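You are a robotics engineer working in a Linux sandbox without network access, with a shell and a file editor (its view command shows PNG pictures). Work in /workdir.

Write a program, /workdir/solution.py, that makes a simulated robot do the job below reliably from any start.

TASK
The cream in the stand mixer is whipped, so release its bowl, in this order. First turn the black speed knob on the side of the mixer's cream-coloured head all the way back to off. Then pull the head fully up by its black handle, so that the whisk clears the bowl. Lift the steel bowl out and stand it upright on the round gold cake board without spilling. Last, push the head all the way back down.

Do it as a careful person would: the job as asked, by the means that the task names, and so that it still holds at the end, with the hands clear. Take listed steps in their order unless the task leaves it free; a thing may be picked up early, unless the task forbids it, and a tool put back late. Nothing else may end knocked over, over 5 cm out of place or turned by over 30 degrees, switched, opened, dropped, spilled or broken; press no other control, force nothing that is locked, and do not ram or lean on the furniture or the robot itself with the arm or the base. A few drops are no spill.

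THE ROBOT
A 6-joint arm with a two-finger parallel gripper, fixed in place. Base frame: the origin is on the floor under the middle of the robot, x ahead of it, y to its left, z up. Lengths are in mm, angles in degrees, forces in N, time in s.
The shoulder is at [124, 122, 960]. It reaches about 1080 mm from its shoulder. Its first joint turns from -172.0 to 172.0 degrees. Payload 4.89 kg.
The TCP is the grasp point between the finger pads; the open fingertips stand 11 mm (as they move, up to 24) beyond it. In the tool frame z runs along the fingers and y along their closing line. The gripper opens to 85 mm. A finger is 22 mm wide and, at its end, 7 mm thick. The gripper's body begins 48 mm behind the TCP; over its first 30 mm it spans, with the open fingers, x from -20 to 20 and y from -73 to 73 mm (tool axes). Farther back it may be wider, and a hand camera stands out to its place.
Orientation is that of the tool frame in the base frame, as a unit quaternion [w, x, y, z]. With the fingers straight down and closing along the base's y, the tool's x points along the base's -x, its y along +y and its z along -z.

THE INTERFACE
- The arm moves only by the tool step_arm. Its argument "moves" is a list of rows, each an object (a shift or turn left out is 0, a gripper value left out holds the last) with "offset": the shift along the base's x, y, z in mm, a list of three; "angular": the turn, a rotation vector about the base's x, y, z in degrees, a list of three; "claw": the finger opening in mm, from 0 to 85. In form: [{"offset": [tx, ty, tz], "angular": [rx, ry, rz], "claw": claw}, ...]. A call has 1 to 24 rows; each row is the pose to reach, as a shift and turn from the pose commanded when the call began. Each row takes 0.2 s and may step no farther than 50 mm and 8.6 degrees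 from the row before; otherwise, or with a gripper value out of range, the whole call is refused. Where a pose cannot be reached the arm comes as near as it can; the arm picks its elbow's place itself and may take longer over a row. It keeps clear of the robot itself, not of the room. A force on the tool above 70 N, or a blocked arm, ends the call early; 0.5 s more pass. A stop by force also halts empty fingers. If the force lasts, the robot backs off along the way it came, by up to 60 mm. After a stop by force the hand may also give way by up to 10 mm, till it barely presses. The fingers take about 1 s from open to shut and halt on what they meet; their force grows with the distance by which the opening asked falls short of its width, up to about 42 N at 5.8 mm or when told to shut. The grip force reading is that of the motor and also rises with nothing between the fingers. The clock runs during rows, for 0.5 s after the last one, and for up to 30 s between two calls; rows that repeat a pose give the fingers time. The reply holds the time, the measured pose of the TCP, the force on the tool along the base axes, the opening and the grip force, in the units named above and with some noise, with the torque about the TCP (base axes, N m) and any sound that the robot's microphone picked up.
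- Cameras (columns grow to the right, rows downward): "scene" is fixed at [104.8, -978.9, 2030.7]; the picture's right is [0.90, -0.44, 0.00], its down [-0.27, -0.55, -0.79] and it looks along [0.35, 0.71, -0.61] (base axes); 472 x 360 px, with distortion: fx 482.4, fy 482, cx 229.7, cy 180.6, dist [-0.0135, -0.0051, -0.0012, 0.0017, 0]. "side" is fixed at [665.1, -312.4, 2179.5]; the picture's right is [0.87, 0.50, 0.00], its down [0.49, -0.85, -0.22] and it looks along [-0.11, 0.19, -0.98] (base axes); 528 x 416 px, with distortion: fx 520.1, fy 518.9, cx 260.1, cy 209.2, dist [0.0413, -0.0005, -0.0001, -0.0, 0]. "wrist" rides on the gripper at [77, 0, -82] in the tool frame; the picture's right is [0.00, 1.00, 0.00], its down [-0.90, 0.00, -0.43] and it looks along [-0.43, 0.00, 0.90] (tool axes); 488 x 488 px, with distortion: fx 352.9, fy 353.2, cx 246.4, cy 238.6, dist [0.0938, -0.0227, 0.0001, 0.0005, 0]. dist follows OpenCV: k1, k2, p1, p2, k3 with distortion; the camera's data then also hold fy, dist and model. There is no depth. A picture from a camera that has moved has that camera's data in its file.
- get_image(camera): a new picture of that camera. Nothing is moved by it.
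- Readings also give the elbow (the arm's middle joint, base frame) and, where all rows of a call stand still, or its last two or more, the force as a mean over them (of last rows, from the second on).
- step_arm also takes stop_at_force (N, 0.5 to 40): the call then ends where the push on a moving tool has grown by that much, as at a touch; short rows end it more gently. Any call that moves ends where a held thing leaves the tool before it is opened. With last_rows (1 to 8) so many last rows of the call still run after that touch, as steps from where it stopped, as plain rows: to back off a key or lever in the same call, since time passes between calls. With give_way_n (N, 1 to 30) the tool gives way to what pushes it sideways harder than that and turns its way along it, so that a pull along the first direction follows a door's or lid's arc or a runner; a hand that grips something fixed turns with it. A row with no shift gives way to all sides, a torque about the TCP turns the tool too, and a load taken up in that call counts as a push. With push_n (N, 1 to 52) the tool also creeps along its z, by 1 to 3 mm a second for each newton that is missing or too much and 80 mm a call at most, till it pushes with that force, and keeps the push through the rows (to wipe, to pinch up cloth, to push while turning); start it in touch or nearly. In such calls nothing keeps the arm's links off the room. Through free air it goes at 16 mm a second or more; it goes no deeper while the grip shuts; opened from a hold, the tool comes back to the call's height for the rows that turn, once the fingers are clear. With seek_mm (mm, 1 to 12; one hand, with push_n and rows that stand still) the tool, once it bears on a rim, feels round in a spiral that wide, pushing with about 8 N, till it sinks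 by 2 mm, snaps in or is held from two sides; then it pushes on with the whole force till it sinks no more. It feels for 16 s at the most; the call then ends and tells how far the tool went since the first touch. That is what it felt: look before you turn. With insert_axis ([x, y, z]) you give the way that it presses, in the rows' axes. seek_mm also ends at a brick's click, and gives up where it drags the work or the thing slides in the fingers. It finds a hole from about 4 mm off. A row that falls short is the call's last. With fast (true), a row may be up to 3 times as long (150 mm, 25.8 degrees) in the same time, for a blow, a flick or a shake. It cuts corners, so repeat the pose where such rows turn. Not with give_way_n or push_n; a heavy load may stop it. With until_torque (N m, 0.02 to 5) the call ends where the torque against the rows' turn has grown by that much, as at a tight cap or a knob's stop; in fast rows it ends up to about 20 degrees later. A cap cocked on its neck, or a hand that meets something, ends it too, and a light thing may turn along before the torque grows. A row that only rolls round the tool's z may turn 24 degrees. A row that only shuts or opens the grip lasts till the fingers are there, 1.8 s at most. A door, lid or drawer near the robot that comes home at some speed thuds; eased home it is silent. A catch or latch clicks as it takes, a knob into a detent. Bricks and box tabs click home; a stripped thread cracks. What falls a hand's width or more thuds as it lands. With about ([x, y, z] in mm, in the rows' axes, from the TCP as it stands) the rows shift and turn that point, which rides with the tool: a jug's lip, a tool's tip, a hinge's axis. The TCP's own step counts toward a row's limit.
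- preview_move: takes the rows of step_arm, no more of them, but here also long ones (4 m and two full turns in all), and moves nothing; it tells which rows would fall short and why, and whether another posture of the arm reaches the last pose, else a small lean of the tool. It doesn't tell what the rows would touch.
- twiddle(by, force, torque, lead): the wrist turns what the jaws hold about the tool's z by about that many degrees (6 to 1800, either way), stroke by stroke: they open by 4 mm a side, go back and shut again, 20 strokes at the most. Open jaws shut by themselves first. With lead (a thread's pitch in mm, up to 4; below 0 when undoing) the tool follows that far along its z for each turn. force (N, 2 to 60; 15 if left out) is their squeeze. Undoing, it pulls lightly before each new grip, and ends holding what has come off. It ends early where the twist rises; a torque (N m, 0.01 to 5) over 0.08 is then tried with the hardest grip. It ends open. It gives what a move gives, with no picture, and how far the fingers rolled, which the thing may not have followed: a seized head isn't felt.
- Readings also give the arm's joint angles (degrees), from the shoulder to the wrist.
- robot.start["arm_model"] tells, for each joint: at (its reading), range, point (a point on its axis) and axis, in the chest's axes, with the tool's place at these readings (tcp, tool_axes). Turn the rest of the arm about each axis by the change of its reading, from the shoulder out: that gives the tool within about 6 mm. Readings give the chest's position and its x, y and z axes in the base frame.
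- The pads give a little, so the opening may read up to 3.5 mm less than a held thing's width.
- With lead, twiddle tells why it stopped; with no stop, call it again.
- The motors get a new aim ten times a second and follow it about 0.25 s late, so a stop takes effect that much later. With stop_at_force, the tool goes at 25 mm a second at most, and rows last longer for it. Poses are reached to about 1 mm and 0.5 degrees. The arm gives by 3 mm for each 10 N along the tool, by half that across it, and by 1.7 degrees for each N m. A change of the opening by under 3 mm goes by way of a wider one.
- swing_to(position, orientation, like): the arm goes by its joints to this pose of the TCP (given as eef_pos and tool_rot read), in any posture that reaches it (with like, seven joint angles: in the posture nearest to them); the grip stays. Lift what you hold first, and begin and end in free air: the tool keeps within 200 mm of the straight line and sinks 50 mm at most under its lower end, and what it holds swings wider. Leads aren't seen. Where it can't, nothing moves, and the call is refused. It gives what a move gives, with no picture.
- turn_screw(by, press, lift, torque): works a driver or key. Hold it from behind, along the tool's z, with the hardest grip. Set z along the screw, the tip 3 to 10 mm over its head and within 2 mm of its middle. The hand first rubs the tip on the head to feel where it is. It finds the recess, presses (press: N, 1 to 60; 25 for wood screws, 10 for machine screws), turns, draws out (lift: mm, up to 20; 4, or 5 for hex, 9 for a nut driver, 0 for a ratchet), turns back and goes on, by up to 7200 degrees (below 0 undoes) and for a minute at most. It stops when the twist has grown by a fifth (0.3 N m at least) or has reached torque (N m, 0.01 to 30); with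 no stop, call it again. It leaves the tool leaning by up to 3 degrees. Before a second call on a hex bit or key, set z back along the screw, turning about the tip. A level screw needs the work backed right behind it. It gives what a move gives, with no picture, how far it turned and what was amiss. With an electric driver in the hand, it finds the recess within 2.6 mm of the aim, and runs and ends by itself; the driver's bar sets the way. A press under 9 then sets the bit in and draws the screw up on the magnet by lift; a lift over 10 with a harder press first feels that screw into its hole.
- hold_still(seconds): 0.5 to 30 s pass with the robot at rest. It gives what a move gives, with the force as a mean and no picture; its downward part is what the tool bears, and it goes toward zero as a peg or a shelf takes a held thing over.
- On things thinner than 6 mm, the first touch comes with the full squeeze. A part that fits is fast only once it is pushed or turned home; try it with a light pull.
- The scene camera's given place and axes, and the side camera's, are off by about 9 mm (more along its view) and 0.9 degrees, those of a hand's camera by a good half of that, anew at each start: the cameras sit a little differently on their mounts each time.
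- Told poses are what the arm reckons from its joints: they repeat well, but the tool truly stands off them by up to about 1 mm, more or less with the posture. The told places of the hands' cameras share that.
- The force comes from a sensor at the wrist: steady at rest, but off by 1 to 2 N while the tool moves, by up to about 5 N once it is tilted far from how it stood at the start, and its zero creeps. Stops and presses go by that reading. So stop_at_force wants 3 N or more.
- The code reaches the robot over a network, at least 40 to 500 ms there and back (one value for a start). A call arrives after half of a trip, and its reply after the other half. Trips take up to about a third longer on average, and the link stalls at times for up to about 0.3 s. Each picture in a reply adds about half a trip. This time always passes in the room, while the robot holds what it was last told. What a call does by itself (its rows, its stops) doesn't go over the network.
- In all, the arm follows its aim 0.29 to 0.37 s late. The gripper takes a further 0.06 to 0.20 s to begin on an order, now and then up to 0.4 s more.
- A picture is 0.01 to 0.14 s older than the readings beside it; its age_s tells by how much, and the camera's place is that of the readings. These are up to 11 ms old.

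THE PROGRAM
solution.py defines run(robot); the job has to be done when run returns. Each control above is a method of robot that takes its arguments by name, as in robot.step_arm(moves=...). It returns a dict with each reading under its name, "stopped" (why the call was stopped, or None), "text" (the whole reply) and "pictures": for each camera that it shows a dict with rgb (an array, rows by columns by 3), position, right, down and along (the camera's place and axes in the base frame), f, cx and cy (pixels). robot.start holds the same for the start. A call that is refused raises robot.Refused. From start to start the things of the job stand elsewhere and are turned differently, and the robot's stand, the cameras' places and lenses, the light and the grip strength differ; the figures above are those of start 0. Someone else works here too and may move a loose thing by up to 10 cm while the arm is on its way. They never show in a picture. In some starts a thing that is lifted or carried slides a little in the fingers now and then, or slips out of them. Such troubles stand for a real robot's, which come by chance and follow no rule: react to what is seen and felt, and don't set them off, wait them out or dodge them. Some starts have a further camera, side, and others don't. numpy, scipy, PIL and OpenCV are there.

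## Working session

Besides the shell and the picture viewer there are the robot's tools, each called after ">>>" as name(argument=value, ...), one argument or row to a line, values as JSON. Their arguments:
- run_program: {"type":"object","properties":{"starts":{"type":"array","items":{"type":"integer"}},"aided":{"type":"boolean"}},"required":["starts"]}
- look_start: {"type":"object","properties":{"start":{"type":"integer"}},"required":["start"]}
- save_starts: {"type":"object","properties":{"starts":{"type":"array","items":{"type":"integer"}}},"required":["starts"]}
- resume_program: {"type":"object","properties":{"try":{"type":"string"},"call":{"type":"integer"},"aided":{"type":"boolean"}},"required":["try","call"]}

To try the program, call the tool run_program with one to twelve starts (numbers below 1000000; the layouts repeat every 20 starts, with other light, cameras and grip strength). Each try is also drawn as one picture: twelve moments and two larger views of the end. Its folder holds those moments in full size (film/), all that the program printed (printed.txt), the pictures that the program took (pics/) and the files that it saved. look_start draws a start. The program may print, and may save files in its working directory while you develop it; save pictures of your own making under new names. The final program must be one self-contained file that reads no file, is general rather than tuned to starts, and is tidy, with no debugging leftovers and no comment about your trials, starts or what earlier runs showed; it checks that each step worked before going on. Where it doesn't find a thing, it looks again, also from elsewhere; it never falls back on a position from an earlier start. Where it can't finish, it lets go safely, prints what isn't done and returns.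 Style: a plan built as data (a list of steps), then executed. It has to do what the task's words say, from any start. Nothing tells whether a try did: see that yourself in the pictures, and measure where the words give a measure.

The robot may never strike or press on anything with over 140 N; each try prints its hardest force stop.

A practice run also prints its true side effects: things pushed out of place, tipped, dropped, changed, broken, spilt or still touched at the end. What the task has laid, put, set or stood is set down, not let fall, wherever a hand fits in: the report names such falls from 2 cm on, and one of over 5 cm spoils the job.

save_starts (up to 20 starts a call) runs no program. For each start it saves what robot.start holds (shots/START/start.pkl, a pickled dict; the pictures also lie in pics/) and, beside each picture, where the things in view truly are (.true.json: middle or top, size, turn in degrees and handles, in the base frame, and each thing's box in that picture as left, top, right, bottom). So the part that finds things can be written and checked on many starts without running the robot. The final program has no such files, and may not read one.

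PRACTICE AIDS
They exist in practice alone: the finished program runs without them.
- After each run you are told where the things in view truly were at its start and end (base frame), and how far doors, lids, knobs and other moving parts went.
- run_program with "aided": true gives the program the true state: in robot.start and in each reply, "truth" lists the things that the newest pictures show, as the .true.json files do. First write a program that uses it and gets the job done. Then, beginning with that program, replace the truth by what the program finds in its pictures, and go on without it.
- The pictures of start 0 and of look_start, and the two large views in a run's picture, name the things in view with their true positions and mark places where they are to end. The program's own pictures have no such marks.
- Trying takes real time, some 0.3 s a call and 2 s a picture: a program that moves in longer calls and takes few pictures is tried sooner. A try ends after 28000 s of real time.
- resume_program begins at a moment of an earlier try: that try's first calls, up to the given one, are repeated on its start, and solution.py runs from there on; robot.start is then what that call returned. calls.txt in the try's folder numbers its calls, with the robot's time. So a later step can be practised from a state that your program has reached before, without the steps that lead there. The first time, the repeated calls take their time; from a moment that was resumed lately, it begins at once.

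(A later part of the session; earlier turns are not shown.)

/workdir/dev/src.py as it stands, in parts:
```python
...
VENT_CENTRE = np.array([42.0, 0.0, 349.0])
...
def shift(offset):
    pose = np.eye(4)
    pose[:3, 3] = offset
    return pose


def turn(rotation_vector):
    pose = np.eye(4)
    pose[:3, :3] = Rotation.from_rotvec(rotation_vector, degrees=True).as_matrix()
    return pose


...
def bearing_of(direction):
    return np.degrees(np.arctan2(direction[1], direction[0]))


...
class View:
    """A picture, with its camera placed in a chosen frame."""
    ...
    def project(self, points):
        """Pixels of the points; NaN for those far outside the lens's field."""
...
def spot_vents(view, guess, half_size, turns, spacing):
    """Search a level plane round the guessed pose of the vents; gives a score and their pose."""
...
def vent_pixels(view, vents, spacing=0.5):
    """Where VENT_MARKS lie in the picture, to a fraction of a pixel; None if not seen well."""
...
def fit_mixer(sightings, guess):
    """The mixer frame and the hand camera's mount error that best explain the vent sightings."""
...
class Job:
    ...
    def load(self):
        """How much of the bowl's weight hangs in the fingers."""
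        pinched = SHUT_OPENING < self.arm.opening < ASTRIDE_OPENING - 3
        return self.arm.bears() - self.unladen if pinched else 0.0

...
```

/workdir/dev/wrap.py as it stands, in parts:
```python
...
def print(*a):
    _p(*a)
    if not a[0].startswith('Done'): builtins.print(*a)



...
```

>>> run_program(
  starts=[85,86,88,89,90,91,92,93,94,95,96,107],
  aided=false,
)

```text
start 85: the program ran to its end; ended at 180 s after 80 calls; force stops 0; side effects: none; picture: runs/021_start85/film.png
truly, at the start (base frame, mm): stand mixer speed dial middle [700.0, -407.0, 1198.0], turned to 40.0 degrees (shut 0.0, open 120.0); stand mixer head middle [699.0, -303.0, 1196.0], turned to -0.0 degrees (shut 0.0, open 50.0); mixer bowl middle [629.0, -259.0, 1026.0], turned -135.0 degrees; cake board middle [875.0, 91.0, 911.0], turned -19.0 degrees
truly, at the end (base frame, mm): stand mixer speed dial middle [700.0, -407.0, 1198.0], turned to 0.0 degrees (shut 0.0, open 120.0); stand mixer head middle [699.0, -303.0, 1196.0], turned to -0.0 degrees (shut 0.0, open 50.0); mixer bowl middle [864.0, 69.0, 988.0], turned -123.0 degrees; cake board middle [875.0, 90.0, 911.0], turned -19.0 degrees; stand mixer beater middle [642.0, -246.0, 1041.0], turned to 12384.8 degrees (shut 0.0, open 180.0)
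truly, parts that move: stand mixer speed dial turns from 0 (shut) to 120 (open) degrees: 40 at the start, -0 to 40 on the way, 0 at the end; stand mixer head turns from 0 (shut) to 50 (open) degrees: -0 at the start, -0 to 50 on the way, -0 at the end; stand mixer beater turns from 0 (shut) to 180 (open) degrees: 6081 at the start, 6081 to 12384.8 on the way, 12384.8 at the end; microwave door turns from 0 (shut) to 100 (open) degrees: 0 at the start, 0 to 0 on the way, 0 at the end; top prep counter drawer slides from 0 (shut) to 475 (open) mm: 0 at the start, 0 to 0 on the way, 0 at the end; colouring pump slides from 0 (shut) to 13 (open) mm: -0 at the start, -0 to -0 on the way, -0 at the end; second prep counter drawer slides from 0 (shut) to 475 (open) mm: 0 at the start, 0 to 0 on the way, 0 at the end
Done: find the mixer
Done: turn the speed knob to off
Done: pull the head fully up
Done: stand the bowl on the cake board
Done: push the head all the way down
Done: take the hand clear

start 86: the program ran to its end; ended at 156 s after 79 calls; force stops 0; side effects: none; picture: runs/021_start86/film.png
truly, at the start (base frame, mm): stand mixer speed dial middle [736.0, -372.0, 1198.0], turned to 40.0 degrees (shut 0.0, open 120.0); stand mixer head middle [735.0, -268.0, 1196.0], turned to -0.0 degrees (shut 0.0, open 50.0); mixer bowl middle [664.0, -224.0, 1026.0], turned -135.0 degrees; cake board middle [822.0, 37.0, 911.0], turned 59.0 degrees
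truly, at the end (base frame, mm): stand mixer speed dial middle [736.0, -372.0, 1198.0], turned to 0.0 degrees (shut 0.0, open 120.0); stand mixer head middle [735.0, -268.0, 1196.0], turned to -0.0 degrees (shut 0.0, open 50.0); mixer bowl middle [808.0, 24.0, 988.0], turned -135.0 degrees; cake board middle [822.0, 37.0, 911.0], turned 59.0 degrees; stand mixer beater middle [677.0, -211.0, 1041.0], turned to 11535.2 degrees (shut 0.0, open 180.0)
truly, parts that move: stand mixer speed dial turns from 0 (shut) to 120 (open) degrees: 40 at the start, -0 to 40 on the way, 0 at the end; stand mixer head turns from 0 (shut) to 50 (open) degrees: -0 at the start, -0 to 50 on the way, -0 at the end; stand mixer beater turns from 0 (shut) to 180 (open) degrees: 5749.8 at the start, 5749.8 to 11535.2 on the way, 11535.2 at the end; microwave door turns from 0 (shut) to 100 (open) degrees: 0 at the start, 0 to 0 on the way, 0 at the end; colouring pump slides from 0 (shut) to 13 (open) mm: -0 at the start, -0 to -0 on the way, -0 at the end
Done: find the mixer
Done: turn the speed knob to off
Done: pull the head fully up
Done: stand the bowl on the cake board
Done: push the head all the way down
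Done: take the hand clear

start 88: the program ran to its end; ended at 146 s after 79 calls; force stops 0; side effects: none; picture: runs/021_start88/film.png
truly, at the start (base frame, mm): stand mixer speed dial middle [665.0, -372.0, 1198.0], turned to 40.0 degrees (shut 0.0, open 120.0); stand mixer head middle [664.0, -268.0, 1196.0], turned to -0.0 degrees (shut 0.0, open 50.0); mixer bowl middle [594.0, -224.0, 1026.0], turned -135.0 degrees; cake board middle [773.0, 23.0, 911.0], turned 147.0 degrees
truly, at the end (base frame, mm): stand mixer speed dial middle [665.0, -372.0, 1198.0], turned to 0.0 degrees (shut 0.0, open 120.0); stand mixer head middle [664.0, -268.0, 1196.0], turned to -0.0 degrees (shut 0.0, open 50.0); mixer bowl middle [759.0, 10.0, 988.0], turned -135.0 degrees; cake board middle [773.0, 23.0, 911.0], turned 147.0 degrees; stand mixer beater middle [607.0, -211.0, 1041.0], turned to 11024.0 degrees (shut 0.0, open 180.0)
truly, parts that move: stand mixer speed dial turns from 0 (shut) to 120 (open) degrees: 40 at the start, -0 to 40 on the way, 0 at the end; stand mixer head turns from 0 (shut) to 50 (open) degrees: -0 at the start, -0 to 50 on the way, -0 at the end; stand mixer beater turns from 0 (shut) to 180 (open) degrees: 5771.4 at the start, 5771.4 to 11024 on the way, 11024 at the end; microwave door turns from 0 (shut) to 100 (open) degrees: 0 at the start, 0 to 0 on the way, 0 at the end; colouring pump slides from 0 (shut) to 13 (open) mm: -0 at the start, -0 to -0 on the way, -0 at the end
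Done: find the mixer
Done: turn the speed knob to off
Done: pull the head fully up
Done: stand the bowl on the cake board
Done: push the head all the way down
Done: take the hand clear

start 89: the program ran to its end; ended at 192 s after 79 calls; force stops 0; side effects: none; picture: runs/021_start89/film.png
truly, at the start (base frame, mm): stand mixer speed dial middle [700.0, -407.0, 1198.0], turned to 40.0 degrees (shut 0.0, open 120.0); stand mixer head middle [699.0, -303.0, 1196.0], turned to -0.0 degrees (shut 0.0, open 50.0); mixer bowl middle [629.0, -259.0, 1026.0], turned -135.0 degrees; cake board middle [888.0, -10.0, 911.0], turned 66.0 degrees
truly, at the end (base frame, mm): stand mixer speed dial middle [700.0, -407.0, 1198.0], turned to 0.0 degrees (shut 0.0, open 120.0); stand mixer head middle [699.0, -303.0, 1196.0], turned to -0.0 degrees (shut 0.0, open 50.0); mixer bowl middle [874.0, -23.0, 988.0], turned -129.0 degrees; cake board middle [888.0, -10.0, 911.0], turned 66.0 degrees; stand mixer beater middle [642.0, -246.0, 1041.0], turned to 13796.0 degrees (shut 0.0, open 180.0)
truly, parts that move: stand mixer speed dial turns from 0 (shut) to 120 (open) degrees: 40 at the start, -0 to 40 on the way, 0 at the end; stand mixer head turns from 0 (shut) to 50 (open) degrees: -0 at the start, -0 to 50 on the way, -0 at the end; stand mixer beater turns from 0 (shut) to 180 (open) degrees: 6228.6 at the start, 6228.6 to 13796 on the way, 13796 at the end; microwave door turns from 0 (shut) to 100 (open) degrees: 0 at the start, 0 to 0 on the way, 0 at the end; top prep counter drawer slides from 0 (shut) to 475 (open) mm: 0 at the start, 0 to 0 on the way, 0 at the end; colouring pump slides from 0 (shut) to 13 (open) mm: -0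 at the start, -0 to -0 on the way, -0 at the end; second prep counter drawer slides from 0 (shut) to 475 (open) mm: 0 at the start, 0 to 0 on the way, 0 at the end
Done: find the mixer
Done: turn the speed knob to off
Done: pull the head fully up
Done: stand the bowl on the cake board
Done: push the head all the way down
Done: take the hand clear

start 90: the program ran to its end; ended at 54 s after 24 calls; force stops 0; side effects: none; picture: runs/021_start90/film.png
truly, at the start (base frame, mm): stand mixer speed dial middle [594.0, -372.0, 1198.0], turned to 40.0 degrees (shut 0.0, open 120.0); stand mixer head middle [593.0, -268.0, 1196.0], turned to -0.0 degrees (shut 0.0, open 50.0); mixer bowl middle [523.0, -224.0, 1026.0], turned -135.0 degrees; cake board middle [672.0, 18.0, 911.0], turned 47.0 degrees
truly, at the end (base frame, mm): stand mixer speed dial middle [594.0, -372.0, 1198.0], turned to 40.0 degrees (shut 0.0, open 120.0); stand mixer head middle [593.0, -268.0, 1196.0], turned to -0.0 degrees (shut 0.0, open 50.0); mixer bowl middle [523.0, -224.0, 1026.0], turned -135.0 degrees; cake board middle [672.0, 18.0, 911.0], turned 47.0 degrees; stand mixer beater middle [536.0, -211.0, 1041.0], turned to 22000.2 degrees (shut 0.0, open 180.0); strawberry jam jar middle [932.0, -168.0, 1411.0], turned -135.0 degrees; lid middle [932.0, -168.0, 1459.0], turned -135.0 degrees; stand mixer middle [585.0, -260.0, 1022.0], turned -135.0 degrees; microwave plug middle [662.0, -592.0, 1060.0], turned -135.0 degrees; stand mixer plug middle [910.0, -344.0, 1060.0], turned -135.0 degrees
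truly, parts that move: stand mixer speed dial turns from 0 (shut) to 120 (open) degrees: 40 at the start, 40 to 40 on the way, 40 at the end; stand mixer head turns from 0 (shut) to 50 (open) degrees: -0 at the start, -0 to -0 on the way, -0 at the end; stand mixer beater turns from 0 (shut) to 180 (open) degrees: 5915.4 at the start, 5915.4 to 22000.2 on the way, 22000.2 at the end
find the mixer: the check does not hold yet
find the mixer: the check does not hold yet
find the mixer: the check does not hold yet
Not done: find the mixer; turn the speed knob to off; pull the head fully up; stand the bowl on the cake board; push the head all the way down; take the hand clear

start 91: the program ran to its end; ended at 196 s after 94 calls; force stops 0; side effects: none; picture: runs/021_start91/film.png
truly, at the start (base frame, mm): stand mixer speed dial middle [665.0, -372.0, 1198.0], turned to 40.0 degrees (shut 0.0, open 120.0); stand mixer head middle [664.0, -268.0, 1196.0], turned to -0.0 degrees (shut 0.0, open 50.0); mixer bowl middle [594.0, -224.0, 1026.0], turned -135.0 degrees; cake board middle [916.0, 77.0, 911.0], turned 29.0 degrees
truly, at the end (base frame, mm): stand mixer speed dial middle [665.0, -372.0, 1198.0], turned to 0.0 degrees (shut 0.0, open 120.0); stand mixer head middle [664.0, -268.0, 1196.0], turned to -0.0 degrees (shut 0.0, open 50.0); mixer bowl middle [910.0, 59.0, 988.0], turned -112.0 degrees; cake board middle [916.0, 77.0, 911.0], turned 29.0 degrees; stand mixer beater middle [607.0, -211.0, 1041.0], turned to 12233.6 degrees (shut 0.0, open 180.0)
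truly, parts that move: stand mixer speed dial turns from 0 (shut) to 120 (open) degrees: 40 at the start, -0 to 40 on the way, 0 at the end; stand mixer head turns from 0 (shut) to 50 (open) degrees: -0 at the start, -0 to 50 on the way, -0 at the end; stand mixer beater turns from 0 (shut) to 180 (open) degrees: 6109.8 at the start, 6109.8 to 12233.6 on the way, 12233.6 at the end; microwave door turns from 0 (shut) to 100 (open) degrees: 0 at the start, 0 to 0 on the way, 0 at the end; top prep counter drawer slides from 0 (shut) to 475 (open) mm: 0 at the start, 0 to 0 on the way, 0 at the end; colouring pump slides from 0 (shut) to 13 (open) mm: -0 at the start, -0 to -0 on the way, -0 at the end; second prep counter drawer slides from 0 (shut) to 475 (open) mm: 0 at the start, 0 to 0 on the way, 0 at the end
Done: find the mixer
Done: turn the speed knob to off
Done: pull the head fully up
stand the bowl on the cake board: the hand no longer bears the bowl
Done: stand the bowl on the cake board
Done: push the head all the way down
Done: take the hand clear

start 92: the program ran to its end; ended at 196 s after 80 calls; force stops 0; side effects: none; picture: runs/021_start92/film.png
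truly, at the start (base frame, mm): stand mixer speed dial middle [630.0, -407.0, 1198.0], turned to 40.0 degrees (shut 0.0, open 120.0); stand mixer head middle [629.0, -303.0, 1196.0], turned to -0.0 degrees (shut 0.0, open 50.0); mixer bowl middle [558.0, -259.0, 1026.0], turned -135.0 degrees; cake board middle [678.0, 93.0, 911.0], turned 10.0 degrees
truly, at the end (base frame, mm): stand mixer speed dial middle [630.0, -407.0, 1198.0], turned to 0.0 degrees (shut 0.0, open 120.0); stand mixer head middle [629.0, -303.0, 1196.0], turned to -0.0 degrees (shut 0.0, open 50.0); mixer bowl middle [662.0, 74.0, 988.0], turned -134.0 degrees; cake board middle [678.0, 93.0, 911.0], turned 10.0 degrees; stand mixer beater middle [571.0, -246.0, 1041.0], turned to 13846.4 degrees (shut 0.0, open 180.0)
truly, parts that move: stand mixer speed dial turns from 0 (shut) to 120 (open) degrees: 40 at the start, -0 to 40 on the way, 0 at the end; stand mixer head turns from 0 (shut) to 50 (open) degrees: -0 at the start, -0 to 50 on the way, -0 at the end; stand mixer beater turns from 0 (shut) to 180 (open) degrees: 6333 at the start, 6333 to 13846.4 on the way, 13846.4 at the end; microwave door turns from 0 (shut) to 100 (open) degrees: 0 at the start, 0 to 0 on the way, 0 at the end; top prep counter drawer slides from 0 (shut) to 475 (open) mm: 0 at the start, 0 to 0 on the way, 0 at the end; colouring pump slides from 0 (shut) to 13 (open) mm: -0 at the start, -0 to -0 on the way, -0 at the end
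Done: find the mixer
Done: turn the speed knob to off
Done: pull the head fully up
Done: stand the bowl on the cake board
Done: push the head all the way down
Done: take the hand clear

start 93: the program ran to its end; ended at 218 s after 112 calls; force stops 0; side effects: none; picture: runs/021_start93/film.png
truly, at the start (base frame, mm): stand mixer speed dial middle [700.0, -407.0, 1198.0], turned to 40.0 degrees (shut 0.0, open 120.0); stand mixer head middle [699.0, -303.0, 1196.0], turned to -0.0 degrees (shut 0.0, open 50.0); mixer bowl middle [629.0, -259.0, 1026.0], turned -135.0 degrees; cake board middle [865.0, 89.0, 911.0], turned -13.0 degrees
truly, at the end (base frame, mm): stand mixer speed dial middle [700.0, -407.0, 1198.0], turned to 0.0 degrees (shut 0.0, open 120.0); stand mixer head middle [699.0, -303.0, 1196.0], turned to -0.0 degrees (shut 0.0, open 50.0); mixer bowl middle [855.0, 73.0, 988.0], turned -127.0 degrees; cake board middle [867.0, 92.0, 911.0], turned -13.0 degrees; stand mixer beater middle [642.0, -246.0, 1041.0], turned to 11787.2 degrees (shut 0.0, open 180.0)
truly, parts that move: stand mixer speed dial turns from 0 (shut) to 120 (open) degrees: 40 at the start, -0 to 40 on the way, 0 at the end; stand mixer head turns from 0 (shut) to 50 (open) degrees: -0 at the start, -0 to 50 on the way, -0 at the end; stand mixer beater turns from 0 (shut) to 180 (open) degrees: 6048.6 at the start, 6048.6 to 11787.2 on the way, 11787.2 at the end; microwave door turns from 0 (shut) to 100 (open) degrees: 0 at the start, 0 to 0 on the way, 0 at the end; top prep counter drawer slides from 0 (shut) to 475 (open) mm: 0 at the start, 0 to 0 on the way, 0 at the end; colouring pump slides from 0 (shut) to 13 (open) mm: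 -0 at the start, -0 to -0 on the way, -0 at the end; second prep counter drawer slides from 0 (shut) to 475 (open) mm: 0 at the start, 0 to 0 on the way, 0 at the end
Done: find the mixer
Done: turn the speed knob to off
Done: pull the head fully up
stand the bowl on the cake board: the arm stopped on its way (stopped in row 10: the force on the tool changed by as much as was asked; the commanded pose now lies on the row's line, as far along as the tool got)
Done: stand the bowl on the cake board
Done: push the head all the way down
Done: take the hand clear

start 94: the program ran to its end; ended at 155 s after 80 calls; force stops 0; side effects: none; picture: runs/021_start94/film.png
truly, at the start (base frame, mm): stand mixer speed dial middle [700.0, -407.0, 1198.0], turned to 40.0 degrees (shut 0.0, open 120.0); stand mixer head middle [699.0, -303.0, 1196.0], turned to -0.0 degrees (shut 0.0, open 50.0); mixer bowl middle [629.0, -259.0, 1026.0], turned -135.0 degrees; cake board middle [729.0, 76.0, 911.0], turned -85.0 degrees
truly, at the end (base frame, mm): stand mixer speed dial middle [700.0, -407.0, 1198.0], turned to 0.0 degrees (shut 0.0, open 120.0); stand mixer head middle [699.0, -303.0, 1196.0], turned to -0.0 degrees (shut 0.0, open 50.0); mixer bowl middle [716.0, 60.0, 988.0], turned -135.0 degrees; cake board middle [729.0, 76.0, 911.0], turned -85.0 degrees; stand mixer beater middle [642.0, -246.0, 1041.0], turned to 11175.2 degrees (shut 0.0, open 180.0)
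truly, parts that move: stand mixer speed dial turns from 0 (shut) to 120 (open) degrees: 40 at the start, -0 to 40 on the way, 0 at the end; stand mixer head turns from 0 (shut) to 50 (open) degrees: -0 at the start, -0 to 50 on the way, -0 at the end; stand mixer beater turns from 0 (shut) to 180 (open) degrees: 5598.6 at the start, 5598.6 to 11175.2 on the way, 11175.2 at the end; microwave door turns from 0 (shut) to 100 (open) degrees: 0 at the start, 0 to 0 on the way, 0 at the end; top prep counter drawer slides from 0 (shut) to 475 (open) mm: 0 at the start, 0 to 0 on the way, 0 at the end
Done: find the mixer
Done: turn the speed knob to off
Done: pull the head fully up
Done: stand the bowl on the cake board
Done: push the head all the way down
Done: take the hand clear

start 95: the program ran to its end; ended at 158 s after 79 calls; force stops 0; side effects: none; picture: runs/021_start95/film.png
truly, at the start (base frame, mm): stand mixer speed dial middle [665.0, -301.0, 1198.0], turned to 40.0 degrees (shut 0.0, open 120.0); stand mixer head middle [664.0, -197.0, 1196.0], turned to -0.0 degrees (shut 0.0, open 50.0); mixer bowl middle [594.0, -153.0, 1026.0], turned -135.0 degrees; cake board middle [837.0, 175.0, 911.0], turned 172.0 degrees
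truly, at the end (base frame, mm): stand mixer speed dial middle [665.0, -301.0, 1198.0], turned to 0.0 degrees (shut 0.0, open 120.0); stand mixer head middle [664.0, -197.0, 1196.0], turned to -0.0 degrees (shut 0.0, open 50.0); mixer bowl middle [827.0, 159.0, 988.0], turned -123.0 degrees; cake board middle [837.0, 175.0, 911.0], turned 172.0 degrees; stand mixer beater middle [607.0, -140.0, 1041.0], turned to 11268.8 degrees (shut 0.0, open 180.0)
truly, parts that move: stand mixer speed dial turns from 0 (shut) to 120 (open) degrees: 40 at the start, -0 to 40 on the way, 0 at the end; stand mixer head turns from 0 (shut) to 50 (open) degrees: -0 at the start, -0 to 50 on the way, -0 at the end; stand mixer beater turns from 0 (shut) to 180 (open) degrees: 5659.8 at the start, 5659.8 to 11268.8 on the way, 11268.8 at the end; microwave door turns from 0 (shut) to 100 (open) degrees: 0 at the start, 0 to 0 on the way, 0 at the end; top prep counter drawer slides from 0 (shut) to 475 (open) mm: 0 at the start, 0 to 0 on the way, 0 at the end; colouring pump slides from 0 (shut) to 13 (open) mm: -0 at the start, -0 to -0 on the way, -0 at the end
Done: find the mixer
Done: turn the speed knob to off
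Done: pull the head fully up
Done: stand the bowl on the cake board
Done: push the head all the way down
Done: take the hand clear

start 96: the program ran to its end; ended at 163 s after 80 calls; force stops 0; side effects: none; picture: runs/021_start96/film.png
truly, at the start (base frame, mm): stand mixer speed dial middle [700.0, -336.0, 1198.0], turned to 40.0 degrees (shut 0.0, open 120.0); stand mixer head middle [699.0, -232.0, 1196.0], turned to -0.0 degrees (shut 0.0, open 50.0); mixer bowl middle [629.0, -188.0, 1026.0], turned -135.0 degrees; cake board middle [765.0, 181.0, 911.0], turned 25.0 degrees
truly, at the end (base frame, mm): stand mixer speed dial middle [700.0, -336.0, 1198.0], turned to 0.0 degrees (shut 0.0, open 120.0); stand mixer head middle [699.0, -232.0, 1196.0], turned to -0.0 degrees (shut 0.0, open 50.0); mixer bowl middle [752.0, 165.0, 988.0], turned -135.0 degrees; cake board middle [765.0, 181.0, 911.0], turned 25.0 degrees; stand mixer beater middle [642.0, -175.0, 1041.0], turned to 11708.0 degrees (shut 0.0, open 180.0)
truly, parts that move: stand mixer speed dial turns from 0 (shut) to 120 (open) degrees: 40 at the start, -0 to 40 on the way, 0 at the end; stand mixer head turns from 0 (shut) to 50 (open) degrees: -0 at the start, -0 to 50 on the way, -0 at the end; stand mixer beater turns from 0 (shut) to 180 (open) degrees: 5843.4 at the start, 5843.4 to 11708 on the way, 11708 at the end; microwave door turns from 0 (shut) to 100 (open) degrees: 0 at the start, 0 to 0 on the way, 0 at the end; colouring pump slides from 0 (shut) to 13 (open) mm: -0 at the start, -0 to -0 on the way, -0 at the end
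Done: find the mixer
Done: turn the speed knob to off
Done: pull the head fully up
Done: stand the bowl on the cake board
Done: push the head all the way down
Done: take the hand clear

start 107: the program ran to its end; ended at 189 s after 80 calls; force stops 0; side effects: none; picture: runs/021_start107/film.png
truly, at the start (base frame, mm): stand mixer speed dial middle [665.0, -301.0, 1198.0], turned to 40.0 degrees (shut 0.0, open 120.0); stand mixer head middle [664.0, -197.0, 1196.0], turned to -0.0 degrees (shut 0.0, open 50.0); mixer bowl middle [594.0, -153.0, 1026.0], turned -135.0 degrees; cake board middle [800.0, 282.0, 911.0], turned 130.0 degrees
truly, at the end (base frame, mm): stand mixer speed dial middle [665.0, -301.0, 1198.0], turned to 0.0 degrees (shut 0.0, open 120.0); stand mixer head middle [664.0, -197.0, 1196.0], turned to -0.0 degrees (shut 0.0, open 50.0); mixer bowl middle [791.0, 265.0, 988.0], turned -117.0 degrees; cake board middle [800.0, 282.0, 911.0], turned 130.0 degrees; stand mixer beater middle [607.0, -140.0, 1041.0], turned to 13140.8 degrees (shut 0.0, open 180.0)
truly, parts that move: stand mixer speed dial turns from 0 (shut) to 120 (open) degrees: 40 at the start, -0 to 40 on the way, 0 at the end; stand mixer head turns from 0 (shut) to 50 (open) degrees: -0 at the start, -0 to 50 on the way, -0 at the end; stand mixer beater turns from 0 (shut) to 180 (open) degrees: 6181.8 at the start, 6181.8 to 13140.8 on the way, 13140.8 at the end; microwave door turns from 0 (shut) to 100 (open) degrees: 0 at the start, 0 to 0 on the way, 0 at the end; colouring pump slides from 0 (shut) to 13 (open) mm: -0 at the start, -0 to -0 on the way, -0 at the end
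Done: find the mixer
Done: turn the speed knob to off
Done: pull the head fully up
Done: stand the bowl on the cake board
Done: push the head all the way down
Done: take the hand clear
```

```bash
cd /workdir && ls runs/021_start90/pics; cat runs/021_start90/calls.txt | head -30; python3 - <<'E'
from PIL import Image
import glob
fs=sorted(glob.glob('runs/021_start90/pics/*.png'))[:7]
M=Image.new('RGB',(2000,1000))
for k,f in enumerate(fs):
    im=Image.open(f).convert('RGB'); im.thumbnail((500,500)); M.paste(im,(500*(k%4),500*(k//4)))
M.save('dev/s90.png'); print(fs)
E
cat runs/021_start90/pics/003_wrist.json
```

```text
000_scene.json
000_scene.png
000_side.json
000_side.png
000_wrist.json
000_wrist.png
003_wrist.json
003_wrist.png
005_wrist.json
005_wrist.png
008_wrist.json
008_wrist.png
010_wrist.json
010_wrist.png
013_wrist.json
013_wrist.png
015_wrist.json
015_wrist.png
018_wrist.json
018_wrist.png
020_wrist.json
020_wrist.png
023_wrist.json
023_wrist.png
025_wrist.json
025_wrist.png
028_wrist.json
028_wrist.png
030_wrist.json
030_wrist.png
1 5.9 s step_arm
2 6.1 s get_image
3 9.1 s step_arm
4 9.2 s get_image
5 12.6 s step_arm
6 12.7 s get_image
7 16.4 s step_arm
8 16.5 s get_image
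9 24.5 s step_arm
10 24.6 s get_image
11 27.6 s step_arm
12 27.8 s get_image
13 31.1 s step_arm
14 31.2 s get_image
15 34.9 s step_arm
16 35.0 s get_image
17 43.0 s step_arm
18 43.1 s get_image
19 46.2 s step_arm
20 46.4 s get_image
21 49.7 s step_arm
22 49.8 s get_image
23 53.5 s step_arm
24 53.6 s get_image
['runs/021_start90/pics/000_scene.png', 'runs/021_start90/pics/000_side.png', 'runs/021_start90/pics/000_wrist.png', 'runs/021_start90/pics/003_wrist.png', 'runs/021_start90/pics/005_wrist.png', 'runs/021_start90/pics/008_wrist.png', 'runs/021_start90/pics/010_wrist.png']
{"position": [280.6, -119.1, 1540.3], "right": [0.4729, 0.8811, -0.0017], "down": [0.573, -0.3061, 0.7602], "along": [0.6694, -0.3605, -0.6496], "f": 352.9, "cx": 246.4, "cy": 238.6, "fy": 353.2, "dist": [0.0938, -0.0227, 0.0001, 0.0005, 0], "model": "radial", "age_s": 0.046}
```

View /workdir/dev/s90.png

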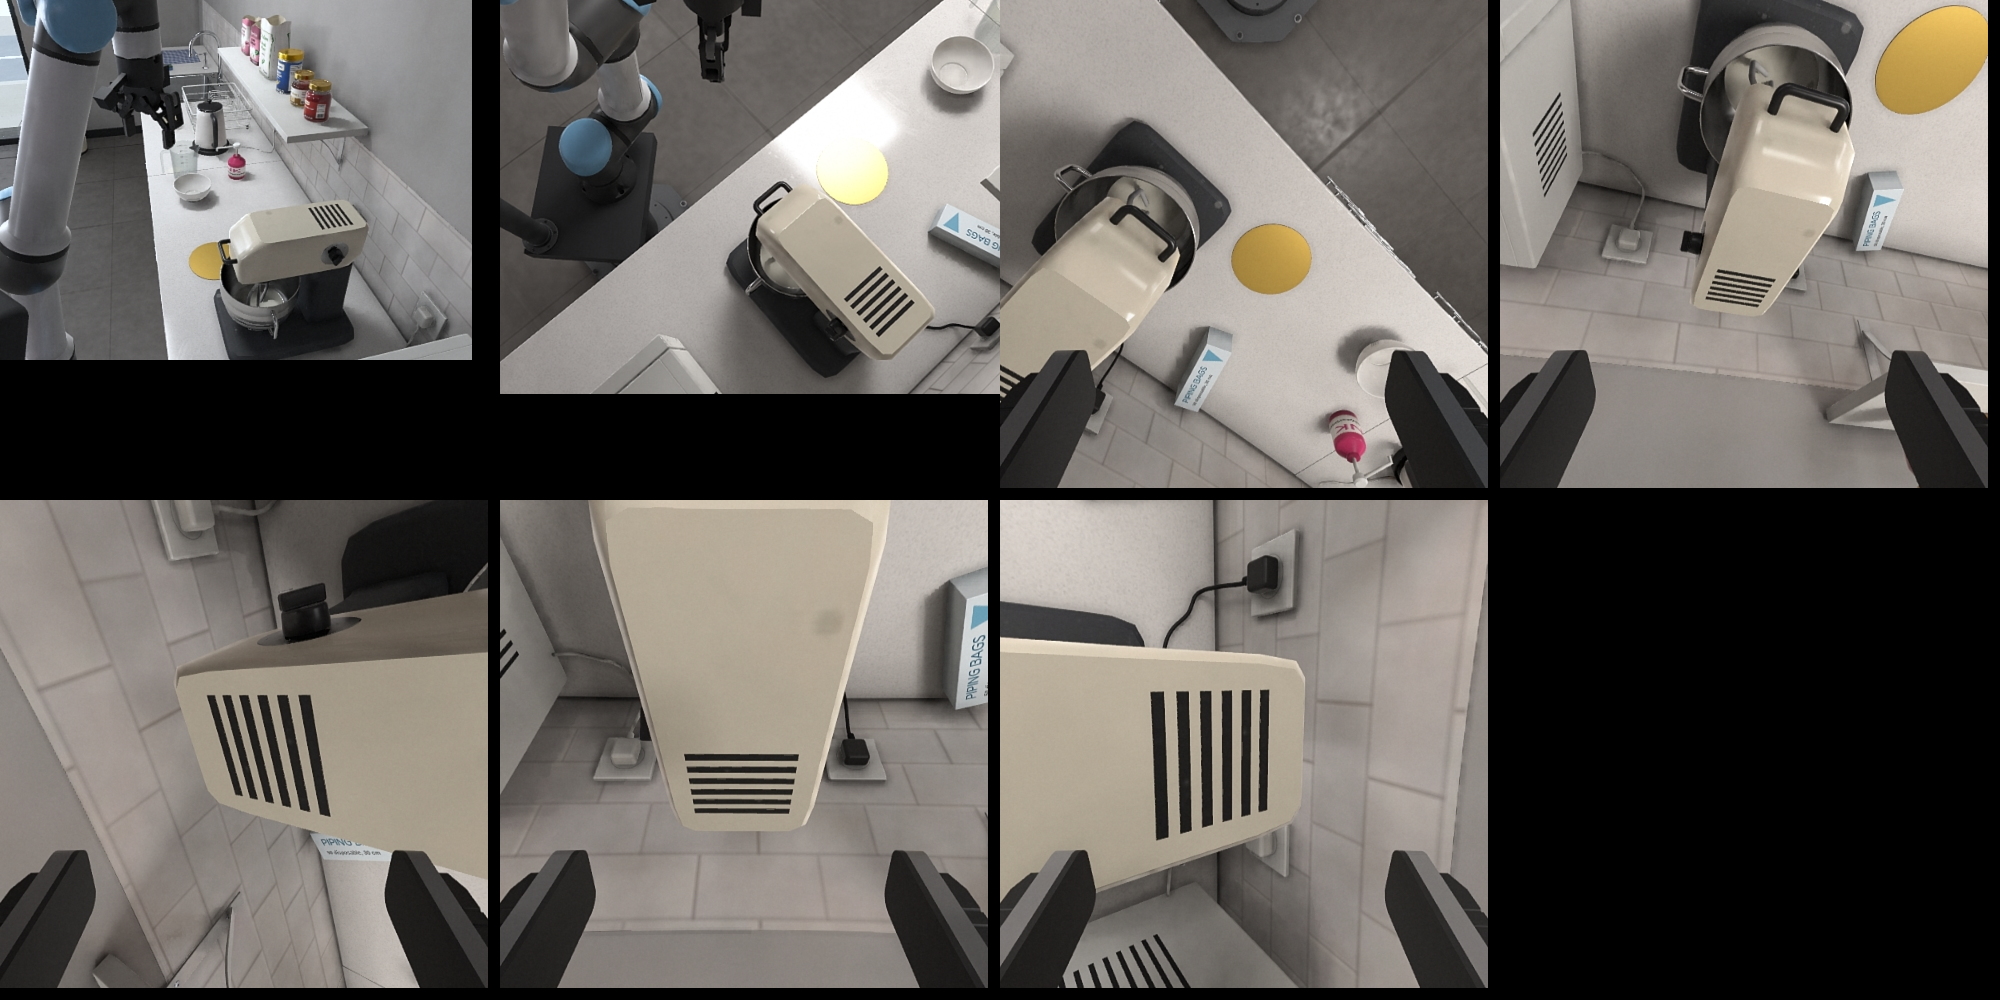

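```bash
cd /workdir && cat > dev/refit.py <<'E'
import sys, json, glob, importlib.util, numpy as np, cv2
from PIL import Image
spec=importlib.util.spec_from_file_location('S',sys.argv[1]); S=importlib.util.module_from_spec(spec); spec.loader.exec_module(S)
np.set_printoptions(precision=2,suppress=True,linewidth=200)
def pic(f):
    d=json.load(open(f[:-4]+'.json')); d['rgb']=np.array(Image.open(f).convert('RGB')); return d
def go(folder,verbose=False,first=0):
    fixed=[pic(f) for f in sorted(glob.glob(folder+'/pics/000_s*.png'))]
    ws=[pic(f) for f in sorted(glob.glob(folder+'/pics/*_wrist.png'))[1+first:5+first]]
    level=S.WORKTOP_HEIGHT+S.VENT_CENTRE[2]
    found=[S.spot_vents(S.View(p),S.shift([650,0,level]),750,range(0,180,9),2.5) for p in fixed]
    sc,vents=max(found,key=lambda e:e[0])
    if vents[:3,0]@(np.array([124,122,960])-vents[:3,3])<0: vents=vents@S.turn(180*S.Z)
    v=S.View(ws[0]); _,vents=S.spot_vents(v,vents,120,range(-10,11,2),1.5)
    px=S.vent_pixels(v,vents)
    if px is None: print(folder,'first none'); return
    frame=vents@S.shift(-S.VENT_CENTRE); sightings=[(ws[0],px)]
    for w in ws[1:]:
        v=S.View(w,frame); sc,ve=S.spot_vents(v,S.shift(S.VENT_CENTRE),90,range(-4,5,2),1.5)
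        px=S.vent_pixels(v,ve)
        if verbose: print('score',round(sc,2),ve[:3,3],S.bearing_of(ve[:3,0]),None if px is None else px.ravel())
        if px is not None: sightings.append((w,px))
    fr,me,mis=S.fit_mixer(sightings,frame)
    print(folder,len(sightings),'misfit %.2f'%mis,fr[:3,3],round(S.bearing_of(fr[:3,0]),2),me)
    if verbose:
        for p,px in sightings: print((S.View(p,fr,me).project(S.VENT_CENTRE+S.VENT_MARKS)-px).ravel())
    return sightings,frame
if __name__=='__main__':
    for f in sys.argv[2:]: go(f,len(sys.argv)<5)
E
python3 dev/refit.py dev/src.py runs/021_start90 runs/021_start89
```

```text
score 0.58 [ 12.   -7.5 349. ] 0.0 None
score 0.6 [  0.   0. 349.] 0.0 None
score 0.74 [ 66.  12. 349.] 0.0 [264.14 196.7  262.56 304.01 157.28 200.39 161.8  330.24]
runs/021_start90 2 misfit 0.18 [ 672.43 -351.72  922.7 ] 134.89 [ 0.02 -2.9  -0.85  0.19  0.42  0.  ]
[-0.27  0.1   0.06  0.2  -0.03 -0.17  0.21 -0.13]
[ 0.14  0.27  0.3  -0.31 -0.15  0.08 -0.21 -0.07]
score 0.61 [ 42.   3. 349.] 0.0 [223.07 267.57 200.1  190.16 292.92 280.45 274.11 190.02]
score 0.73 [ 40.5  -1.5 349. ] 0.0 [284.41 308.59 211.74 307.96 291.26 263.16 206.22 262.38]
score 0.75 [ 30.   3. 349.] 0.0 [298.91 189.05 295.79 280.97 217.38 191.06 218.08 298.35]
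runs/021_start89 4 misfit 0.24 [ 787.9  -391.55  909.18] 134.96 [ -4.41  -0.54 -14.67  -0.12  -0.06  -0.36]
[-0.07 -0.12  0.15  0.01 -0.11 -0.07  0.05 -0.02]
[-0.14 -0.21 -0.09  0.15  0.18 -0.28  0.28  0.05]
[-0.2   0.24  0.12  0.2  -0.11  0.15  0.06  0.18]
[ 0.2   0.05  0.22 -0.22 -0.28  0.02 -0.24 -0.12]
```

```bash
cd /workdir && cat > dev/diag90.py <<'E'
import sys; sys.argv=['x','dev/src.py']
exec(open('dev/refit.py').read().split("if __name__")[0])
folder='runs/021_start90'
sightings,frame=go(folder)
print('guess',frame[:3,3],S.bearing_of(frame[:3,0]))
ws=[pic(f) for f in sorted(glob.glob(folder+'/pics/*_wrist.png'))[1:5]]
sight=[sightings[0]]
for w in ws[1:]:
    v=S.View(w,frame); best=[]
    for dz in range(-30,31,6):
        sc,ve=S.spot_vents(v,S.shift(S.VENT_CENTRE+[0,0,dz]),90,range(-4,5,2),1.5)
        px=S.vent_pixels(v,ve); print(dz,round(sc,2),ve[:3,3],round(S.bearing_of(ve[:3,0])),None if px is None else px.ravel())
        best.append((sc,px))
    sight.append((w,max(best,key=lambda e:e[0])[1])); print()
fr,me,mis=S.fit_mixer(sight,frame); print(mis,fr[:3,3],S.bearing_of(fr[:3,0]),me)
E
python3 dev/diag90.py
ls -d runs/*_start* | wc -l; python3 dev/refit.py dev/src.py $(ls -d runs/01[5-8]_start* runs/021_start*) 2>&1 | tail -80
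```

```text
runs/021_start90 2 misfit 0.18 [ 672.43 -351.72  922.7 ] 134.89 [ 0.02 -2.9  -0.85  0.19  0.42  0.  ]
guess [ 695.96 -369.11  910.  ] 135.0
-30 0.29 [ 40.5 -18.  319. ] 0 None
-24 0.27 [ 84. -15. 325.] 0 None
-18 0.28 [ 86.57 -29.96 331.  ] 2 None
-12 0.42 [  0.  -10.5 337. ] 0 None
-6 0.52 [  6.   -7.5 343. ] 0 None
0 0.58 [ 12.   -7.5 349. ] 0 None
6 0.78 [ 61.5  -6.  355. ] 0 [237.19 289.89 212.03 201.16 323.72 309.03 305.15 202.57]
12 0.92 [ 66.  -3. 361.] 0 [237.19 289.9  212.04 201.2  323.72 309.   305.15 202.55]
18 0.87 [ 72.    1.5 367. ] 0 [237.18 289.87 212.03 201.17 323.72 309.02 305.16 202.6 ]
24 0.72 [ 76.5   6.  373. ] 0 [237.18 289.87 212.04 201.22 323.72 309.   305.17 202.62]
30 0.47 [ 81.   10.5 379. ] 0 [237.17 289.84 212.04 201.21 323.73 309.   305.17 202.65]

-30 0.36 [ 82.5  16.5 319. ] 0 None
-24 0.38 [ 73.5  15.  325. ] 0 None
-18 0.41 [ 81.   13.5 331. ] 0 None
-12 0.41 [ 73.5  12.  337. ] 0 None
-6 0.49 [ 81.   10.5 343. ] 0 None
0 0.6 [  0.   0. 349.] 0 None
6 0.79 [ 52.5   4.5 355. ] 0 [283.37 310.77 199.66 310.36 291.37 257.12 190.75 256.9 ]
12 0.92 [ 60.    4.5 361. ] 0 [283.37 310.77 199.65 310.36 291.38 257.12 190.78 256.9 ]
18 0.95 [ 69.    4.5 367. ] 0 [283.37 310.77 199.67 310.36 291.37 257.12 190.77 256.9 ]
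24 0.74 [ 78.    4.5 373. ] 0 [283.37 310.77 199.67 310.36 291.37 257.13 190.78 256.89]
30 0.49 [ 85.5   6.  379. ] 0 [283.37 310.77 199.69 310.36 291.36 257.12 190.79 256.9 ]

-30 0.2 [ 39.   28.5 319. ] 0 None
-24 0.28 [  4.5  25.5 325. ] 0 None
-18 0.37 [ 24.   22.5 331. ] 0 None
-12 0.46 [ 28.5  21.  337. ] 0 None
-6 0.53 [ 33.  18. 343.] 0 None
0 0.74 [ 66.  12. 349.] 0 [264.14 196.7  262.56 304.01 157.28 200.39 161.8  330.24]
6 0.89 [ 69.   9. 355.] 0 [264.15 196.72 262.56 304.   157.27 200.39 161.8  330.21]
12 0.92 [ 72.    7.5 361. ] 0 [264.14 196.7  262.58 303.97 157.27 200.39 161.8  330.2 ]
18 0.8 [ 76.5   6.  367. ] 0 [264.14 196.7  262.58 303.96 157.27 200.4  161.8  330.19]
24 0.6 [ 79.5   6.  373. ] 0 [264.15 196.72 262.57 303.95 157.26 200.39 161.8  330.18]
30 0.35 [ 82.5   6.  379. ] 0 [264.16 196.71 262.57 303.93 157.27 200.41 161.79 330.15]

0.3296863263434736 [ 679.37 -355.48  913.04] 134.9153993416451 [ 1.19 -8.49 11.01 -0.18  0.25 -0.05]
113
runs/015_start62 4 misfit 0.21 [ 715.45 -389.85  912.53] 134.95 [ 1.33 -2.16 -0.98 -0.83  0.32 -0.33]
runs/016_start62 4 misfit 0.19 [ 715.25 -389.74  912.8 ] 134.92 [ 1.24 -2.17 -1.28 -0.84  0.33 -0.3 ]
runs/016_start67 4 misfit 0.20 [ 751.64 -284.63  910.59] 135.22 [ 1.79 -2.57  5.53 -0.18  0.09 -0.02]
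runs/017_start62 4 misfit 0.20 [ 715.49 -389.84  912.52] 134.96 [ 1.32 -2.28 -0.83 -0.86  0.32 -0.34]
runs/017_start63 4 misfit 0.18 [ 787.86 -391.47  910.25] 135.06 [-1.05  6.74  2.65  0.06  0.08 -0.27]
runs/017_start64 4 misfit 0.26 [ 752.27 -355.58  910.07] 135.1 [  0.8   -0.55 -13.82   0.28   0.28  -0.12]
runs/017_start65 4 misfit 0.25 [ 786.17 -390.83  910.68] 135.03 [-2.18 -0.89  9.9  -0.14 -0.01  0.24]
runs/017_start66 4 misfit 0.23 [ 822.15 -354.65  912.45] 135.17 [ 2.63 -0.21 -5.73  0.2   0.32  0.28]
runs/017_start67 4 misfit 0.22 [ 751.7  -284.79  910.34] 135.12 [ 1.88 -2.7   5.77 -0.19  0.07  0.03]
runs/017_start68 4 misfit 0.19 [ 751.59 -356.35  909.95] 135.03 [ 0.09  0.8  -2.16 -0.34  0.44  0.11]
runs/017_start69 4 misfit 0.17 [ 786.98 -391.55  910.44] 135.14 [ 0.42  2.73  0.47 -0.01  0.19 -0.18]
runs/017_start70 4 misfit 0.23 [ 679.73 -354.54  913.34] 135.0 [-0.38  4.87  4.02 -0.   -0.16  0.22]
runs/017_start71 4 misfit 0.26 [ 751.33 -355.18  911.96] 135.08 [ 8.68  0.46 -0.58  0.73  0.27 -0.53]
runs/017_start72 4 misfit 0.15 [ 716.43 -390.67  911.59] 135.25 [1.54 2.86 0.57 0.33 0.15 0.19]
runs/017_start87 4 misfit 0.22 [ 752.03 -285.03  910.39] 135.15 [-1.29  0.47 10.61  0.17  0.08 -0.06]
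runs/018_start73 4 misfit 0.23 [ 788.86 -389.65  908.69] 135.33 [-2.57 -4.46 -6.22 -0.   -0.58  0.41]
runs/018_start74 4 misfit 0.20 [ 786.98 -391.44  910.5 ] 134.94 [ 1.47  1.72  3.67 -0.49  0.3   0.12]
runs/018_start75 4 misfit 0.25 [ 752.39 -283.57  910.74] 135.18 [-0.66 -4.12  4.03 -0.28  0.32 -0.94]
runs/018_start76 4 misfit 0.18 [ 787.43 -320.64  910.82] 134.98 [ 1.19  0.09  1.85 -0.1  -0.56 -0.02]
runs/018_start77 4 misfit 0.21 [ 750.44 -284.39  910.96] 135.05 [ 1.17 -0.02  3.99 -0.41 -0.06 -0.34]
runs/018_start78 4 misfit 0.19 [ 823.41 -355.82  909.93] 135.17 [ 2.34  1.64 -6.63  0.23  0.26 -0.26]
runs/018_start79 4 misfit 0.25 [ 821.7  -355.76  910.62] 134.88 [ 3.86 -1.51  6.77 -0.33 -0.28  0.1 ]
runs/018_start80 4 misfit 0.23 [ 717.07 -390.41  910.  ] 135.22 [ 4.17  1.64  8.82  0.1  -0.4   0.2 ]
runs/018_start81 4 misfit 0.25 [ 787.2  -391.28  911.04] 134.9 [ 1.69 -0.54 -0.72  0.32 -0.07 -0.12]
runs/018_start82 4 misfit 0.30 [ 716.25 -391.49  910.42] 134.94 [-6.73  3.2  15.54  0.33  0.04 -0.16]
runs/018_start83 4 misfit 0.17 [ 786.89 -390.64  910.68] 135.03 [-1.1   2.49  2.93  0.08 -0.3  -0.69]
runs/018_start84 4 misfit 0.24 [ 751.12 -355.23  910.64] 135.1 [-2.28 -3.12 -2.07  0.07 -0.24  0.59]
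runs/021_start107 4 misfit 0.24 [ 750.93 -284.9   911.12] 134.98 [-3.42  6.98  8.7  -0.31 -0.19 -0.22]
runs/021_start85 4 misfit 0.24 [ 786.69 -391.21  910.21] 134.91 [ 0.06 -0.68 -2.27  0.4   0.34 -0.35]
runs/021_start86 4 misfit 0.23 [ 821.75 -356.55  911.45] 135.08 [-1.25 -2.21  2.65  0.21  0.28 -0.34]
runs/021_start88 4 misfit 0.23 [ 751.15 -355.84  911.07] 135.07 [ 4.54  1.91  5.51 -0.01 -0.25 -0.13]
runs/021_start89 4 misfit 0.24 [ 787.9  -391.55  909.18] 134.96 [ -4.41  -0.54 -14.67  -0.12  -0.06  -0.36]
runs/021_start90 2 misfit 0.18 [ 672.43 -351.72  922.7 ] 134.89 [ 0.02 -2.9  -0.85  0.19  0.42  0.  ]
runs/021_start91 4 misfit 0.22 [ 751.78 -356.5   909.68] 134.99 [-2.53 -3.39 -0.98 -0.34  0.39  0.05]
runs/021_start92 4 misfit 0.21 [ 715.38 -388.84  909.97] 135.21 [-3.92  0.54  1.2   0.17 -0.01  0.12]
runs/021_start93 4 misfit 0.23 [ 787.29 -391.6   909.66] 135.13 [-0.92 -1.34 -9.09  0.14  0.34 -0.13]
runs/021_start94 4 misfit 0.22 [ 786.16 -390.44  914.35] 135.04 [ 0.04  3.38 -3.39  0.05  0.11  0.39]
runs/021_start95 4 misfit 0.20 [ 751.71 -285.06  910.73] 134.95 [ 4.15  0.95  0.73  0.34 -0.37  0.05]
runs/021_start96 4 misfit 0.21 [ 787.94 -320.2   909.85] 135.04 [ 0.52  6.85  5.34  0.23 -0.    0.08]
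```

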